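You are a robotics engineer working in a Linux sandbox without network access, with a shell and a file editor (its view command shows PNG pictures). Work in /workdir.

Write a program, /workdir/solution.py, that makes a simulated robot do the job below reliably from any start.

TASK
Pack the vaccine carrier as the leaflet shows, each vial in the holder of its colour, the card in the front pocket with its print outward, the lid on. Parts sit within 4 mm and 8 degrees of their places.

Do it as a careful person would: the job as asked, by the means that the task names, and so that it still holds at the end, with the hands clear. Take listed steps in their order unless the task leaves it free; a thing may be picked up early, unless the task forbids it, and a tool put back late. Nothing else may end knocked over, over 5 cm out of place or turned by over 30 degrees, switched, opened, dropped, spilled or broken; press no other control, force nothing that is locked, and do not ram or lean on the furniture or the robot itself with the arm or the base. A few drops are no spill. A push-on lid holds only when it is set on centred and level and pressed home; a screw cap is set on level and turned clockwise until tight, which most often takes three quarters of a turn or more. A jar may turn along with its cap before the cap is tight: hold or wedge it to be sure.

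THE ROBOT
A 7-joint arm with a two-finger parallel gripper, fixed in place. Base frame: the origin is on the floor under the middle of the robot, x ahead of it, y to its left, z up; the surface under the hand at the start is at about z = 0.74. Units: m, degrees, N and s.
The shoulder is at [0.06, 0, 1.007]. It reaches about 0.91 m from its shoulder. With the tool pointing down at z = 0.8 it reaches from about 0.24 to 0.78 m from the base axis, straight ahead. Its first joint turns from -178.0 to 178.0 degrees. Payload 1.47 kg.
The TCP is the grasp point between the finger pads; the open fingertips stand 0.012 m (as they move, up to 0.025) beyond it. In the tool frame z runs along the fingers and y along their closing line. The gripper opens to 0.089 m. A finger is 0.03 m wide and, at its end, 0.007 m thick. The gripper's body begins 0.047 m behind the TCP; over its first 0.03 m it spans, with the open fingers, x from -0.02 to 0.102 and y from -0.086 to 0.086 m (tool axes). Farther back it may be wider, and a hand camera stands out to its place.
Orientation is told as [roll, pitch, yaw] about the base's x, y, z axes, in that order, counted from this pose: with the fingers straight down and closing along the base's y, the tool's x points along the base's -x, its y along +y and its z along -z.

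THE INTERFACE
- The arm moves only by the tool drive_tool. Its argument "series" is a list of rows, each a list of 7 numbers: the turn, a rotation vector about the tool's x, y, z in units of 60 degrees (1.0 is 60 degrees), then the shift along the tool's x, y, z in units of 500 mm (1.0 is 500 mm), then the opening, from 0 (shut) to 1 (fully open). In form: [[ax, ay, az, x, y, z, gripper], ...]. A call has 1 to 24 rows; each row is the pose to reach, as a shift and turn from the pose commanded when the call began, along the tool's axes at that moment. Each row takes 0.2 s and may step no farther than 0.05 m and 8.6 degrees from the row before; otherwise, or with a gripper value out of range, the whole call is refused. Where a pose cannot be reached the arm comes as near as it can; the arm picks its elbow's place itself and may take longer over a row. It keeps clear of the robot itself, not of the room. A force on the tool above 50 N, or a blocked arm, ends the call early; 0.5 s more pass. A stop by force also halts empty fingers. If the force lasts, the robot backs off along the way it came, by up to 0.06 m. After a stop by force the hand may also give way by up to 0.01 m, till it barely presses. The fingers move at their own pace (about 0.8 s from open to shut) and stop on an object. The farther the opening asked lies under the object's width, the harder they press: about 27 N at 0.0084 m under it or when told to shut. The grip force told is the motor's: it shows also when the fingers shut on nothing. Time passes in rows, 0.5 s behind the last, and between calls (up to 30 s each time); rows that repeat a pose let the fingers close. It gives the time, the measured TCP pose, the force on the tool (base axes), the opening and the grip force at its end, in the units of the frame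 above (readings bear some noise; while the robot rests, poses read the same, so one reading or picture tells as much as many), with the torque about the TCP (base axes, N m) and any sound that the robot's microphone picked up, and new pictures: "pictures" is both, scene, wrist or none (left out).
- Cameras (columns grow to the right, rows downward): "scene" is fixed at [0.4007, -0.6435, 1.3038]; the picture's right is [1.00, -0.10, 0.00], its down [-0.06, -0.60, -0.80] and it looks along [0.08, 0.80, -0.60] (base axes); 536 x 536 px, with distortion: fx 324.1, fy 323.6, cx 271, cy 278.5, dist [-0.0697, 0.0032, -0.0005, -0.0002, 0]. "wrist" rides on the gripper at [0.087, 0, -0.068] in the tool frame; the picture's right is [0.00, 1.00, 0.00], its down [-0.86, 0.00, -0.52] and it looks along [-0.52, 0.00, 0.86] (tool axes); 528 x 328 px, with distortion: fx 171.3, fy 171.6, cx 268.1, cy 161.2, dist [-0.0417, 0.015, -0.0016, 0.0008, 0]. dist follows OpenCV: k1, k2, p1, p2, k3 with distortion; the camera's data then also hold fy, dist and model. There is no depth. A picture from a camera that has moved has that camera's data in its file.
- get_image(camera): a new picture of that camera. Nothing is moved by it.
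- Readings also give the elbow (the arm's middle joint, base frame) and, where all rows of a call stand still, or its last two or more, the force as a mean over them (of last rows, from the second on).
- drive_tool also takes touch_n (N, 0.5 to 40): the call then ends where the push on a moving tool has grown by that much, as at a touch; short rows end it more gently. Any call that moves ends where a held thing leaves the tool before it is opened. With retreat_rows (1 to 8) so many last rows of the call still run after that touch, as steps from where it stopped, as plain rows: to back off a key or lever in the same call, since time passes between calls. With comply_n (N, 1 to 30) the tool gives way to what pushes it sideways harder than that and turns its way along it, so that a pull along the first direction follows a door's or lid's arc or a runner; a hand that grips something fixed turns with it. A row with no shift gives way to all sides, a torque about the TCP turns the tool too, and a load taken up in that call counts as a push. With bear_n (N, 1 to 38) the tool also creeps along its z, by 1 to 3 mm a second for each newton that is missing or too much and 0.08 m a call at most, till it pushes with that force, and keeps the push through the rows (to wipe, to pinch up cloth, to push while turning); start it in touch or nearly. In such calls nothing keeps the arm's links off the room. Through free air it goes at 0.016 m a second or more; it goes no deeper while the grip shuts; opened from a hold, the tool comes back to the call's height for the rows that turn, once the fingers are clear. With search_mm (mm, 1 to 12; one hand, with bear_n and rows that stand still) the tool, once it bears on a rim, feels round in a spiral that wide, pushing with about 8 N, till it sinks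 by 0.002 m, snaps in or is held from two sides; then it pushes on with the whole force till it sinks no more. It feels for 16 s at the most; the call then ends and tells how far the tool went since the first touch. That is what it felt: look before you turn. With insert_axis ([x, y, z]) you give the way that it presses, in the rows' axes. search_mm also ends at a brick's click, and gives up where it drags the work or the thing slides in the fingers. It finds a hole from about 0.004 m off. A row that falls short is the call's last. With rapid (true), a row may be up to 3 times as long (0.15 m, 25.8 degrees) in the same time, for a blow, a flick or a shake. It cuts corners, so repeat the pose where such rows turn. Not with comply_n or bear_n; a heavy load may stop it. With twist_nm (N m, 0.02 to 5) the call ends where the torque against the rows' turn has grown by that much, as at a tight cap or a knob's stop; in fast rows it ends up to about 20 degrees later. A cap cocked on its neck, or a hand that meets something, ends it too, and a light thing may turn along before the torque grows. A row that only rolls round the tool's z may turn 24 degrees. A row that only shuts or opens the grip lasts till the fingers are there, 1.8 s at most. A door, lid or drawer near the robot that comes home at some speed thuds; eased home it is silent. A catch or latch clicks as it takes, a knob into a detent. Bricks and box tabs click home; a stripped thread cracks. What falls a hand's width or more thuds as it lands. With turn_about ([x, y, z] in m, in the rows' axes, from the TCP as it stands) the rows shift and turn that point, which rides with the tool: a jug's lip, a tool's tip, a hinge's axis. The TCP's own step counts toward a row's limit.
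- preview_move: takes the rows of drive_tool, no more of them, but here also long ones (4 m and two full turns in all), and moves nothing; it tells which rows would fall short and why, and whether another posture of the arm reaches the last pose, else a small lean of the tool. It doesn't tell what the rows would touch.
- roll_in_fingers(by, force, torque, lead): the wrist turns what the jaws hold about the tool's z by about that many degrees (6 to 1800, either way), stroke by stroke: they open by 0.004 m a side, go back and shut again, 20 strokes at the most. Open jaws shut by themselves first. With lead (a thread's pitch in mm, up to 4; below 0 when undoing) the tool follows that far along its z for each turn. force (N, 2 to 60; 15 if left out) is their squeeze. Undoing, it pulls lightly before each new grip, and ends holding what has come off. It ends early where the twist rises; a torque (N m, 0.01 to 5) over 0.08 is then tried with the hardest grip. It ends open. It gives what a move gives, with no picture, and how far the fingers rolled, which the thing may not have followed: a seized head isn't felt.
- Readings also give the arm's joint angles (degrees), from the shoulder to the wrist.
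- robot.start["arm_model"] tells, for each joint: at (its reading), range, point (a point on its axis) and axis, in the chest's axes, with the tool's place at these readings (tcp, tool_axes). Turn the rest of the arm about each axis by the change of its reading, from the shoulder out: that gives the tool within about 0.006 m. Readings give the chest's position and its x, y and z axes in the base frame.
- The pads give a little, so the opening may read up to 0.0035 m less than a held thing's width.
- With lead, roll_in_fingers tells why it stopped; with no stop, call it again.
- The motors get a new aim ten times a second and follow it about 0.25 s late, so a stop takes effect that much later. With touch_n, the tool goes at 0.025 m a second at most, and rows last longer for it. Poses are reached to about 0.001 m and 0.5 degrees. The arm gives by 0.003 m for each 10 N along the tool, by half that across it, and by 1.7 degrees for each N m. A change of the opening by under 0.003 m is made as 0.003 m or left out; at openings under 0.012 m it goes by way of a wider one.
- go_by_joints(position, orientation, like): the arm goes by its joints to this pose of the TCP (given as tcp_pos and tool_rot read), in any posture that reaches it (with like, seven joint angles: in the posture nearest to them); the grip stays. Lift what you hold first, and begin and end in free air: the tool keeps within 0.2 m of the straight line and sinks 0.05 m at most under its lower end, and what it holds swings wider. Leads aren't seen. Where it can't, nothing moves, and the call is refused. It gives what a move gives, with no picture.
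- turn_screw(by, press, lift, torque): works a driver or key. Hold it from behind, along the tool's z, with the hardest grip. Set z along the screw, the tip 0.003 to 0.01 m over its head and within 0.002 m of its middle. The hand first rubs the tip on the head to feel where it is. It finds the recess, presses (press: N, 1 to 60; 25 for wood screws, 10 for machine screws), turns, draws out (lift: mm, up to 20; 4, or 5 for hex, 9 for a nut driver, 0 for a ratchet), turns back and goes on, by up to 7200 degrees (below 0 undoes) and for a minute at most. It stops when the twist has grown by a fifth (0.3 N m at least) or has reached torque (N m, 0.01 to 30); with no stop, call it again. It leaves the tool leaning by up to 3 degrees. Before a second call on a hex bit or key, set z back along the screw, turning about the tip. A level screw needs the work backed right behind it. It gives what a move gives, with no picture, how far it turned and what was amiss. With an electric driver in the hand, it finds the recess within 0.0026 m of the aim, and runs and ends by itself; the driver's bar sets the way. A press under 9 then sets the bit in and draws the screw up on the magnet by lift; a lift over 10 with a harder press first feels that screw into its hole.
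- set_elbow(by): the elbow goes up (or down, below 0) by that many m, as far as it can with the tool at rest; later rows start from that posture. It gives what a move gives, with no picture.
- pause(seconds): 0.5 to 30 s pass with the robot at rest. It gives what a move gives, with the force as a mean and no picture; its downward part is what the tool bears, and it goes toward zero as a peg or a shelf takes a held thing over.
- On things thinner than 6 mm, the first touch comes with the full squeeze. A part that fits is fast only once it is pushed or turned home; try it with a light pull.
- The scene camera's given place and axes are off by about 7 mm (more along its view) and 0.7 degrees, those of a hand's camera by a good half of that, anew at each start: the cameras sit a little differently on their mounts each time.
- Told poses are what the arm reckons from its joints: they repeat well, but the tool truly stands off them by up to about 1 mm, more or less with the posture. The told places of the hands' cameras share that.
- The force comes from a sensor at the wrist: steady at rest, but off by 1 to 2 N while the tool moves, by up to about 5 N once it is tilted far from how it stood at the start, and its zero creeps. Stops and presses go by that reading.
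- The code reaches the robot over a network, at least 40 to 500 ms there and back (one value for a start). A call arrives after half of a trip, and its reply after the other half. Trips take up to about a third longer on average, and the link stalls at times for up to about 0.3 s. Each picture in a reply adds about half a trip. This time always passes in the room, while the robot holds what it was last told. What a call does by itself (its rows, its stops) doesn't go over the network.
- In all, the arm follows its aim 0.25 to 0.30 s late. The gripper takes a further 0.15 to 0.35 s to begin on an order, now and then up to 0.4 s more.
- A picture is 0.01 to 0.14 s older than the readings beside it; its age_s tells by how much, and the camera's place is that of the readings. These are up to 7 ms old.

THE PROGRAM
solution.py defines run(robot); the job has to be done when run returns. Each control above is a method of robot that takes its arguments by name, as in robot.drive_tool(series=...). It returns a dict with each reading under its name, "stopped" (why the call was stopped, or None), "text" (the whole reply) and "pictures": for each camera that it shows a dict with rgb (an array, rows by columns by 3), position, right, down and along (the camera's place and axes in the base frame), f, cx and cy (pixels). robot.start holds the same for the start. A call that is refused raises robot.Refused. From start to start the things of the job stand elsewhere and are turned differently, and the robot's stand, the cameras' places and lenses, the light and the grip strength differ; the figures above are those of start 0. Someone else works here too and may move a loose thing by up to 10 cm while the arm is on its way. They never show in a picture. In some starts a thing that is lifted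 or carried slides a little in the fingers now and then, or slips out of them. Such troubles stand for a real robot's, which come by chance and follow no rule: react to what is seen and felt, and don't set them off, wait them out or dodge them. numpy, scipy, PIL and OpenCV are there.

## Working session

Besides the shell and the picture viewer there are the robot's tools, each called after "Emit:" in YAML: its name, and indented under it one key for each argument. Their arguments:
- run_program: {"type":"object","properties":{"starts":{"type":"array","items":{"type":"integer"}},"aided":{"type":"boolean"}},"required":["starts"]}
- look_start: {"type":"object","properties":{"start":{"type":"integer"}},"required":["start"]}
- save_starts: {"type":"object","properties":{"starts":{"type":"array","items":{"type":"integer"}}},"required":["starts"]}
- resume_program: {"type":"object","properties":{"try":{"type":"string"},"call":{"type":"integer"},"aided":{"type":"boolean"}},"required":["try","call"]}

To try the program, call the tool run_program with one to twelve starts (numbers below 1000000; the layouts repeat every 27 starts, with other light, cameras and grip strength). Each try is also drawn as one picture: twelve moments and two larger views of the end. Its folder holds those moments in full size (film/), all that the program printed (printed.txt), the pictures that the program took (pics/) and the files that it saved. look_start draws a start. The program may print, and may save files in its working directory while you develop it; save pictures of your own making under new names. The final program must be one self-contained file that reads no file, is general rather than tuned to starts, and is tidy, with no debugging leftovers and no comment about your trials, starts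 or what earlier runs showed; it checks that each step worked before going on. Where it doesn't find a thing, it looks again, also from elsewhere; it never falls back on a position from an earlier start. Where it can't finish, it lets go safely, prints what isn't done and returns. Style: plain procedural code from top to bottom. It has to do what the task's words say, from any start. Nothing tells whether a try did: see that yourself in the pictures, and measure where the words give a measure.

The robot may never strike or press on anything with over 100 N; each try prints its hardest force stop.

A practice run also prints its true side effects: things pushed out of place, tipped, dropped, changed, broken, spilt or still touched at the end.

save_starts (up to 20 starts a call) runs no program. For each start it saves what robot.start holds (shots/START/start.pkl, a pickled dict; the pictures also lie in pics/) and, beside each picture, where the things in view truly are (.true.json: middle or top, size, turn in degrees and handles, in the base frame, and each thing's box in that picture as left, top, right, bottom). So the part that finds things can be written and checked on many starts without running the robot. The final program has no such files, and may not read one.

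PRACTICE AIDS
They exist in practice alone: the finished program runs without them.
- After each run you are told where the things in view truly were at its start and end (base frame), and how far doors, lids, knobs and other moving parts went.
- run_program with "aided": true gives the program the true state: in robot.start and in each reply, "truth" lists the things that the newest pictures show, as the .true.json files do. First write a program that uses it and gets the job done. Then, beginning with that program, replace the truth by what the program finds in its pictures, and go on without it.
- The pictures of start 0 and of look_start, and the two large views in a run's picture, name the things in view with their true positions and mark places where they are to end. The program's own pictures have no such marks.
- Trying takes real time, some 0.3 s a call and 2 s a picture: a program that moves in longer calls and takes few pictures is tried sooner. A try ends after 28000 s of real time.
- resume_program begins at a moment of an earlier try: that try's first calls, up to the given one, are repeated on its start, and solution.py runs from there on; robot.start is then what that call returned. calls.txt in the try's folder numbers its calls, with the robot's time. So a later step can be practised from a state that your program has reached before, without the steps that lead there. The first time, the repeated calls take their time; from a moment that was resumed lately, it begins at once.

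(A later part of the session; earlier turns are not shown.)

Emit:
run_program:
  starts: [54,55,56,61,63,64,65,67,69,70,72,73]
  aided: true

```text
start 54: the program ran to its end; ended at 945 s after 489 calls; force stops 0; side effects: none; picture: runs/033_start54/film.png
truly, at the start (base frame, m): vaccine carrier middle [0.613, 0.043, 0.814], turned -89.0 degrees; coolant pack middle [0.471, -0.181, 0.799], turned -90.0 degrees; coolant pack middle [0.533, -0.181, 0.799], turned -90.0 degrees; coolant pack middle [0.595, -0.181, 0.799], turned -90.0 degrees; coolant pack middle [0.657, -0.181, 0.799], turned -90.0 degrees; green vial holder middle [0.494, 0.451, 0.758], turned -92.0 degrees; green-capped vial middle [0.441, 0.505, 0.767], turned -122.0 degrees; green-capped vial middle [0.436, 0.395, 0.767], turned -97.0 degrees; green-capped vial middle [0.435, 0.358, 0.767], turned -72.0 degrees; green-capped vial middle [0.432, 0.284, 0.767], turned -47.0 degrees; orange vial holder middle [0.487, 0.295, 0.758], turned -92.0 degrees; orange-capped vial middle [0.439, 0.468, 0.767], turned -122.0 degrees; orange-capped vial middle [0.438, 0.432, 0.767], turned -97.0 degrees; orange-capped vial middle [0.433, 0.321, 0.767], turned -72.0 degrees; orange-capped vial middle [0.43, 0.247, 0.767], turned -47.0 degrees; carrier thermometer middle [0.512, -0.301, 0.769], turned -90.0 degrees
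truly, at the end (base frame, m): vaccine carrier middle [0.613, 0.043, 0.814], turned -89.0 degrees; record card middle [0.488, 0.041, 0.848], turned -89.0 degrees; carrier lid middle [0.615, 0.043, 0.911], turned -89.0 degrees
The carrier is packed.
END cpu 20 time 945.4 calls 489 pics 93

start 55: the program ran to its end; ended at 1037 s after 471 calls; force stops 0; side effects: none; picture: runs/033_start55/film.png
truly, at the start (base frame, m): vaccine carrier middle [0.565, 0.198, 0.814], turned -91.0 degrees; coolant pack middle [0.472, -0.031, 0.799], turned -91.0 degrees; coolant pack middle [0.534, -0.032, 0.799], turned -91.0 degrees; coolant pack middle [0.596, -0.033, 0.799], turned -91.0 degrees; coolant pack middle [0.658, -0.033, 0.799], turned -91.0 degrees; green vial holder middle [0.484, 0.607, 0.758], turned -87.0 degrees; green-capped vial middle [0.426, 0.656, 0.767], turned -117.0 degrees; green-capped vial middle [0.432, 0.545, 0.767], turned -92.0 degrees; green-capped vial middle [0.434, 0.508, 0.767], turned -67.0 degrees; green-capped vial middle [0.438, 0.434, 0.767], turned -42.0 degrees; orange vial holder middle [0.492, 0.451, 0.758], turned -87.0 degrees; orange-capped vial middle [0.428, 0.619, 0.767], turned -117.0 degrees; orange-capped vial middle [0.43, 0.582, 0.767], turned -92.0 degrees; orange-capped vial middle [0.436, 0.471, 0.767], turned -67.0 degrees; orange-capped vial middle [0.44, 0.397, 0.767], turned -42.0 degrees; carrier thermometer middle [0.516, -0.226, 0.769], turned -117.0 degrees
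truly, at the end (base frame, m): vaccine carrier middle [0.565, 0.198, 0.814], turned -91.0 degrees; record card middle [0.44, 0.2, 0.848], turned -91.0 degrees; carrier lid middle [0.567, 0.197, 0.911], turned -91.0 degrees; coolant tray middle [0.565, -0.112, 0.757], turned -91.0 degrees
The carrier is packed.
END cpu 19 time 1036.5 calls 471 pics 92

start 56: the program ran to its end; ended at 1002 s after 481 calls; force stops 0; side effects: none; picture: runs/033_start56/film.png
truly, at the start (base frame, m): vaccine carrier middle [0.524, 0.049, 0.814], turned -87.0 degrees; coolant pack middle [0.422, -0.185, 0.799], turned -90.0 degrees; coolant pack middle [0.484, -0.185, 0.799], turned -90.0 degrees; coolant pack middle [0.546, -0.185, 0.799], turned -90.0 degrees; coolant pack middle [0.608, -0.185, 0.799], turned -90.0 degrees; green vial holder middle [0.444, 0.436, 0.758], turned -92.0 degrees; green-capped vial middle [0.39, 0.49, 0.767], turned -122.0 degrees; green-capped vial middle [0.387, 0.379, 0.767], turned -97.0 degrees; green-capped vial middle [0.386, 0.342, 0.767], turned -72.0 degrees; green-capped vial middle [0.384, 0.268, 0.767], turned -47.0 degrees; orange vial holder middle [0.439, 0.281, 0.758], turned -92.0 degrees; orange-capped vial middle [0.389, 0.453, 0.767], turned -122.0 degrees; orange-capped vial middle [0.388, 0.416, 0.767], turned -97.0 degrees; orange-capped vial middle [0.385, 0.305, 0.767], turned -72.0 degrees; orange-capped vial middle [0.383, 0.231, 0.767], turned -47.0 degrees; carrier thermometer middle [0.412, -0.3, 0.769], turned 35.0 degrees
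truly, at the end (base frame, m): vaccine carrier middle [0.525, 0.049, 0.814], turned -87.0 degrees; record card middle [0.401, 0.042, 0.848], turned -87.0 degrees; carrier lid middle [0.528, 0.049, 0.911], turned -87.0 degrees; vial tray middle [0.415, 0.359, 0.746], turned -92.0 degrees
The carrier is packed.
END cpu 20 time 1002.0 calls 480 pics 92

start 61: the program ran to its end; ended at 102 s after 45 calls; force stops 0; side effects: none; picture: runs/033_start61/film.png
truly, at the start (base frame, m): vaccine carrier middle [0.524, 0.196, 0.814], turned -92.0 degrees; coolant pack middle [0.422, -0.035, 0.799], turned -90.0 degrees; coolant pack middle [0.484, -0.035, 0.799], turned -90.0 degrees; coolant pack middle [0.546, -0.035, 0.799], turned -90.0 degrees; coolant pack middle [0.608, -0.035, 0.799], turned -90.0 degrees; green vial holder middle [0.43, 0.598, 0.758], turned -87.0 degrees; green-capped vial middle [0.372, 0.647, 0.767], turned -117.0 degrees; green-capped vial middle [0.378, 0.536, 0.767], turned -92.0 degrees; green-capped vial middle [0.379, 0.499, 0.767], turned -67.0 degrees; green-capped vial middle [0.383, 0.425, 0.767], turned -42.0 degrees; orange vial holder middle [0.437, 0.442, 0.758], turned -87.0 degrees; orange-capped vial middle [0.374, 0.61, 0.767], turned -117.0 degrees; orange-capped vial middle [0.376, 0.573, 0.767], turned -92.0 degrees; orange-capped vial middle [0.381, 0.462, 0.767], turned -67.0 degrees; orange-capped vial middle [0.385, 0.388, 0.767], turned -42.0 degrees; carrier thermometer middle [0.472, -0.211, 0.769], turned -93.0 degrees
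truly, at the end (base frame, m): vaccine carrier middle [0.524, 0.196, 0.814], turned -92.0 degrees; coolant pack middle [0.422, -0.035, 0.799], turned -90.0 degrees; coolant pack middle [0.484, -0.035, 0.799], turned -90.0 degrees; coolant pack middle [0.546, -0.035, 0.799], turned -90.0 degrees; coolant pack middle [0.608, -0.035, 0.799], turned -90.0 degrees; green vial holder middle [0.43, 0.598, 0.758], turned -87.0 degrees; green-capped vial middle [0.372, 0.647, 0.767], turned -117.0 degrees; green-capped vial middle [0.378, 0.536, 0.767], turned -92.0 degrees; green-capped vial middle [0.379, 0.499, 0.767], turned -67.0 degrees; green-capped vial middle [0.383, 0.425, 0.767], turned -42.0 degrees; orange vial holder middle [0.437, 0.442, 0.758], turned -87.0 degrees; orange-capped vial middle [0.374, 0.61, 0.767], turned -117.0 degrees; orange-capped vial middle [0.376, 0.573, 0.767], turned -92.0 degrees; orange-capped vial middle [0.381, 0.462, 0.767], turned -67.0 degrees; orange-capped vial middle [0.385, 0.388, 0.767], turned -42.0 degrees; carrier thermometer middle [0.472, -0.211, 0.769], turned -93.0 degrees
Setback: the carrier is not to be seen.
Setback: the carrier is not to be seen.
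Setback: the carrier is not to be seen.
Setback: the carrier is not to be seen.
Setback: the carrier is not to be seen.
Setback: the carrier is not to be seen.
Setback: the carrier is not to be seen.
Not done: orange holder, green holder, orange vial, orange vial, orange vial, orange vial, green vial, green vial, green vial, green vial, thermometer, pack, pack, pack, pack, cover, card, lid.
END cpu 15 time 101.8 calls 45 pics 21

start 63: the program ran to its end; ended at 960 s after 483 calls; force stops 0; side effects: none; picture: runs/033_start63/film.png
truly, at the start (base frame, m): vaccine carrier middle [0.678, 0.049, 0.814], turned -87.0 degrees; coolant pack middle [0.572, -0.185, 0.799], turned -90.0 degrees; coolant pack middle [0.634, -0.185, 0.799], turned -90.0 degrees; coolant pack middle [0.696, -0.185, 0.799], turned -90.0 degrees; coolant pack middle [0.758, -0.185, 0.799], turned -90.0 degrees; green vial holder middle [0.584, 0.437, 0.758], turned -92.0 degrees; green-capped vial middle [0.531, 0.491, 0.767], turned -122.0 degrees; green-capped vial middle [0.527, 0.38, 0.767], turned -97.0 degrees; green-capped vial middle [0.526, 0.343, 0.767], turned -72.0 degrees; green-capped vial middle [0.523, 0.269, 0.767], turned -47.0 degrees; orange vial holder middle [0.579, 0.281, 0.758], turned -92.0 degrees; orange-capped vial middle [0.53, 0.454, 0.767], turned -122.0 degrees; orange-capped vial middle [0.529, 0.417, 0.767], turned -97.0 degrees; orange-capped vial middle [0.525, 0.306, 0.767], turned -72.0 degrees; orange-capped vial middle [0.522, 0.232, 0.767], turned -47.0 degrees; carrier thermometer middle [0.613, -0.305, 0.769], turned -90.0 degrees
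truly, at the end (base frame, m): vaccine carrier middle [0.678, 0.049, 0.814], turned -87.0 degrees; record card middle [0.553, 0.043, 0.848], turned -87.0 degrees; carrier lid middle [0.68, 0.049, 0.911], turned 93.0 degrees
The carrier is packed.
END cpu 21 time 960.3 calls 483 pics 93

start 64: the program ran to its end; ended at 1069 s after 485 calls; force stops 0; side effects: none; picture: runs/033_start64/film.png
truly, at the start (base frame, m): vaccine carrier middle [0.644, 0.189, 0.814], turned -90.0 degrees; coolant pack middle [0.522, -0.035, 0.799], turned -90.0 degrees; coolant pack middle [0.584, -0.035, 0.799], turned -90.0 degrees; coolant pack middle [0.646, -0.035, 0.799], turned -90.0 degrees; coolant pack middle [0.708, -0.035, 0.799], turned -90.0 degrees; green vial holder middle [0.542, 0.571, 0.758], turned -90.0 degrees; green-capped vial middle [0.487, 0.623, 0.767], turned -120.0 degrees; green-capped vial middle [0.487, 0.512, 0.767], turned -95.0 degrees; green-capped vial middle [0.486, 0.475, 0.767], turned -70.0 degrees; green-capped vial middle [0.486, 0.401, 0.767], turned -45.0 degrees; orange vial holder middle [0.541, 0.415, 0.758], turned -90.0 degrees; orange-capped vial middle [0.487, 0.586, 0.767], turned -120.0 degrees; orange-capped vial middle [0.487, 0.549, 0.767], turned -95.0 degrees; orange-capped vial middle [0.486, 0.438, 0.767], turned -70.0 degrees; orange-capped vial middle [0.485, 0.364, 0.767], turned -45.0 degrees; carrier thermometer middle [0.511, -0.135, 0.769], turned 170.0 degrees
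truly, at the end (base frame, m): vaccine carrier middle [0.644, 0.189, 0.814], turned -90.0 degrees; record card middle [0.519, 0.191, 0.848], turned -90.0 degrees; carrier lid middle [0.646, 0.189, 0.911], turned -90.0 degrees; coolant tray middle [0.615, -0.115, 0.757], turned -90.0 degrees
The carrier is packed.
END cpu 20 time 1068.7 calls 485 pics 95

start 65: the program ran to its end; ended at 977 s after 477 calls; force stops 0; side effects: none; picture: runs/033_start65/film.png
truly, at the start (base frame, m): vaccine carrier middle [0.713, 0.146, 0.814], turned -91.0 degrees; coolant pack middle [0.572, -0.085, 0.799], turned -90.0 degrees; coolant pack middle [0.634, -0.085, 0.799], turned -90.0 degrees; coolant pack middle [0.696, -0.085, 0.799], turned -90.0 degrees; coolant pack middle [0.758, -0.085, 0.799], turned -90.0 degrees; green vial holder middle [0.592, 0.558, 0.758], turned -90.0 degrees; green-capped vial middle [0.536, 0.61, 0.767], turned -120.0 degrees; green-capped vial middle [0.537, 0.499, 0.767], turned -95.0 degrees; green-capped vial middle [0.537, 0.462, 0.767], turned -70.0 degrees; green-capped vial middle [0.537, 0.388, 0.767], turned -45.0 degrees; orange vial holder middle [0.592, 0.402, 0.758], turned -90.0 degrees; orange-capped vial middle [0.537, 0.573, 0.767], turned -120.0 degrees; orange-capped vial middle [0.537, 0.536, 0.767], turned -95.0 degrees; orange-capped vial middle [0.537, 0.425, 0.767], turned -70.0 degrees; orange-capped vial middle [0.537, 0.351, 0.767], turned -45.0 degrees; carrier thermometer middle [0.584, -0.188, 0.769], turned -11.0 degrees
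truly, at the end (base frame, m): vaccine carrier middle [0.713, 0.146, 0.814], turned -91.0 degrees; record card middle [0.588, 0.148, 0.848], turned -91.0 degrees; carrier lid middle [0.716, 0.146, 0.911], turned -92.0 degrees
The carrier is packed.
END cpu 20 time 976.5 calls 477 pics 93

start 67: the program ran to its end; ended at 946 s after 512 calls; force stops 0; side effects: none; picture: runs/033_start67/film.png
truly, at the start (base frame, m): vaccine carrier middle [0.603, 0.094, 0.814], turned -88.0 degrees; coolant pack middle [0.472, -0.135, 0.799], turned -90.0 degrees; coolant pack middle [0.534, -0.135, 0.799], turned -90.0 degrees; coolant pack middle [0.596, -0.135, 0.799], turned -90.0 degrees; coolant pack middle [0.658, -0.135, 0.799], turned -90.0 degrees; green vial holder middle [0.482, 0.488, 0.758], turned -90.0 degrees; green-capped vial middle [0.427, 0.54, 0.767], turned -120.0 degrees; green-capped vial middle [0.427, 0.429, 0.767], turned -95.0 degrees; green-capped vial middle [0.427, 0.392, 0.767], turned -70.0 degrees; green-capped vial middle [0.427, 0.318, 0.767], turned -45.0 degrees; orange vial holder middle [0.482, 0.332, 0.758], turned -90.0 degrees; orange-capped vial middle [0.427, 0.503, 0.767], turned -120.0 degrees; orange-capped vial middle [0.427, 0.466, 0.767], turned -95.0 degrees; orange-capped vial middle [0.427, 0.355, 0.767], turned -70.0 degrees; orange-capped vial middle [0.427, 0.281, 0.767], turned -45.0 degrees; carrier thermometer middle [0.505, -0.243, 0.769], turned -47.0 degrees
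truly, at the end (base frame, m): vaccine carrier middle [0.602, 0.094, 0.814], turned -88.0 degrees; record card middle [0.478, 0.09, 0.848], turned -88.0 degrees; carrier lid middle [0.605, 0.095, 0.911], turned -88.0 degrees
Setback: the lid slipped out of the fingers.
The carrier is packed.
END cpu 22 time 945.6 calls 512 pics 101

start 69: the program ran to its end; ended at 914 s after 484 calls; force stops 0; side effects: none; picture: runs/033_start69/film.png
truly, at the start (base frame, m): vaccine carrier middle [0.595, 0.154, 0.814], turned -87.0 degrees; coolant pack middle [0.472, -0.085, 0.799], turned -90.0 degrees; coolant pack middle [0.534, -0.085, 0.799], turned -90.0 degrees; coolant pack middle [0.596, -0.085, 0.799], turned -90.0 degrees; coolant pack middle [0.658, -0.085, 0.799], turned -90.0 degrees; green vial holder middle [0.487, 0.571, 0.758], turned -91.0 degrees; green-capped vial middle [0.433, 0.624, 0.767], turned -121.0 degrees; green-capped vial middle [0.431, 0.513, 0.767], turned -96.0 degrees; green-capped vial middle [0.431, 0.476, 0.767], turned -71.0 degrees; green-capped vial middle [0.43, 0.402, 0.767], turned -46.0 degrees; orange vial holder middle [0.485, 0.415, 0.758], turned -91.0 degrees; orange-capped vial middle [0.433, 0.587, 0.767], turned -121.0 degrees; orange-capped vial middle [0.432, 0.55, 0.767], turned -96.0 degrees; orange-capped vial middle [0.43, 0.439, 0.767], turned -71.0 degrees; orange-capped vial middle [0.429, 0.365, 0.767], turned -46.0 degrees; carrier thermometer middle [0.513, -0.188, 0.769], turned 159.0 degrees
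truly, at the end (base frame, m): vaccine carrier middle [0.594, 0.154, 0.814], turned -87.0 degrees; record card middle [0.469, 0.148, 0.848], turned -87.0 degrees; carrier lid middle [0.597, 0.154, 0.911], turned -87.0 degrees; coolant tray middle [0.565, -0.165, 0.757], turned -90.0 degrees
The carrier is packed.
END cpu 22 time 913.7 calls 484 pics 94

start 70: the program ran to its end; ended at 954 s after 483 calls; force stops 0; side effects: none; picture: runs/033_start70/film.png
truly, at the start (base frame, m): vaccine carrier middle [0.69, 0.153, 0.814], turned -93.0 degrees; coolant pack middle [0.572, -0.085, 0.799], turned -90.0 degrees; coolant pack middle [0.634, -0.085, 0.799], turned -90.0 degrees; coolant pack middle [0.696, -0.085, 0.799], turned -90.0 degrees; coolant pack middle [0.758, -0.085, 0.799], turned -90.0 degrees; green vial holder middle [0.582, 0.538, 0.758], turned -90.0 degrees; green-capped vial middle [0.527, 0.59, 0.767], turned -120.0 degrees; green-capped vial middle [0.527, 0.479, 0.767], turned -95.0 degrees; green-capped vial middle [0.527, 0.442, 0.767], turned -70.0 degrees; green-capped vial middle [0.527, 0.368, 0.767], turned -45.0 degrees; orange vial holder middle [0.582, 0.382, 0.758], turned -90.0 degrees; orange-capped vial middle [0.527, 0.553, 0.767], turned -120.0 degrees; orange-capped vial middle [0.527, 0.516, 0.767], turned -95.0 degrees; orange-capped vial middle [0.527, 0.405, 0.767], turned -70.0 degrees; orange-capped vial middle [0.527, 0.331, 0.767], turned -45.0 degrees; carrier thermometer middle [0.604, -0.248, 0.769], turned 129.0 degrees
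truly, at the end (base frame, m): vaccine carrier middle [0.69, 0.153, 0.814], turned -93.0 degrees; record card middle [0.567, 0.159, 0.848], turned -93.0 degrees; carrier lid middle [0.693, 0.153, 0.911], turned -93.0 degrees
The carrier is packed.
END cpu 20 time 953.9 calls 483 pics 93

start 72: the program ran to its end; ended at 1016 s after 505 calls; force stops 0; side effects: none; picture: runs/033_start72/film.png
truly, at the start (base frame, m): vaccine carrier middle [0.664, 0.099, 0.814], turned -88.0 degrees; coolant pack middle [0.522, -0.135, 0.799], turned -90.0 degrees; coolant pack middle [0.584, -0.135, 0.799], turned -90.0 degrees; coolant pack middle [0.646, -0.135, 0.799], turned -90.0 degrees; coolant pack middle [0.708, -0.135, 0.799], turned -90.0 degrees; green vial holder middle [0.539, 0.506, 0.758], turned -90.0 degrees; green-capped vial middle [0.484, 0.558, 0.767], turned -120.0 degrees; green-capped vial middle [0.485, 0.447, 0.767], turned -95.0 degrees; green-capped vial middle [0.485, 0.41, 0.767], turned -70.0 degrees; green-capped vial middle [0.485, 0.336, 0.767], turned -45.0 degrees; orange vial holder middle [0.54, 0.35, 0.758], turned -90.0 degrees; orange-capped vial middle [0.484, 0.521, 0.767], turned -120.0 degrees; orange-capped vial middle [0.485, 0.484, 0.767], turned -95.0 degrees; orange-capped vial middle [0.485, 0.373, 0.767], turned -70.0 degrees; orange-capped vial middle [0.485, 0.299, 0.767], turned -45.0 degrees; carrier thermometer middle [0.516, -0.24, 0.769], turned 102.0 degrees
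truly, at the end (base frame, m): vaccine carrier middle [0.664, 0.099, 0.814], turned -88.0 degrees; record card middle [0.541, 0.095, 0.848], turned -88.0 degrees; carrier lid middle [0.667, 0.099, 0.911], turned -88.0 degrees
Setback: the lid is not where it was.
The carrier is packed.
END cpu 22 time 1016.2 calls 505 pics 100

start 73: the program ran to its end; ended at 1028 s after 531 calls; force stops 0; side effects: none; picture: runs/033_start73/film.png
truly, at the start (base frame, m): vaccine carrier middle [0.679, 0.044, 0.814], turned -88.0 degrees; coolant pack middle [0.572, -0.185, 0.799], turned -90.0 degrees; coolant pack middle [0.634, -0.185, 0.799], turned -90.0 degrees; coolant pack middle [0.696, -0.185, 0.799], turned -90.0 degrees; coolant pack middle [0.758, -0.185, 0.799], turned -90.0 degrees; green vial holder middle [0.591, 0.439, 0.758], turned -89.0 degrees; green-capped vial middle [0.535, 0.49, 0.767], turned -119.0 degrees; green-capped vial middle [0.537, 0.379, 0.767], turned -94.0 degrees; green-capped vial middle [0.537, 0.342, 0.767], turned -69.0 degrees; green-capped vial middle [0.538, 0.268, 0.767], turned -44.0 degrees; orange vial holder middle [0.593, 0.283, 0.758], turned -89.0 degrees; orange-capped vial middle [0.536, 0.453, 0.767], turned -119.0 degrees; orange-capped vial middle [0.536, 0.416, 0.767], turned -94.0 degrees; orange-capped vial middle [0.538, 0.305, 0.767], turned -69.0 degrees; orange-capped vial middle [0.539, 0.231, 0.767], turned -44.0 degrees; carrier thermometer middle [0.613, -0.377, 0.769], turned -117.0 degrees
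truly, at the end (base frame, m): vaccine carrier middle [0.679, 0.044, 0.814], turned -88.0 degrees; record card middle [0.554, 0.039, 0.848], turned -88.0 degrees; carrier lid middle [0.682, 0.044, 0.911], turned -88.0 degrees
Setback: the cover is not seen in its place.
The carrier is packed.
END cpu 21 time 1027.6 calls 531 pics 99
```

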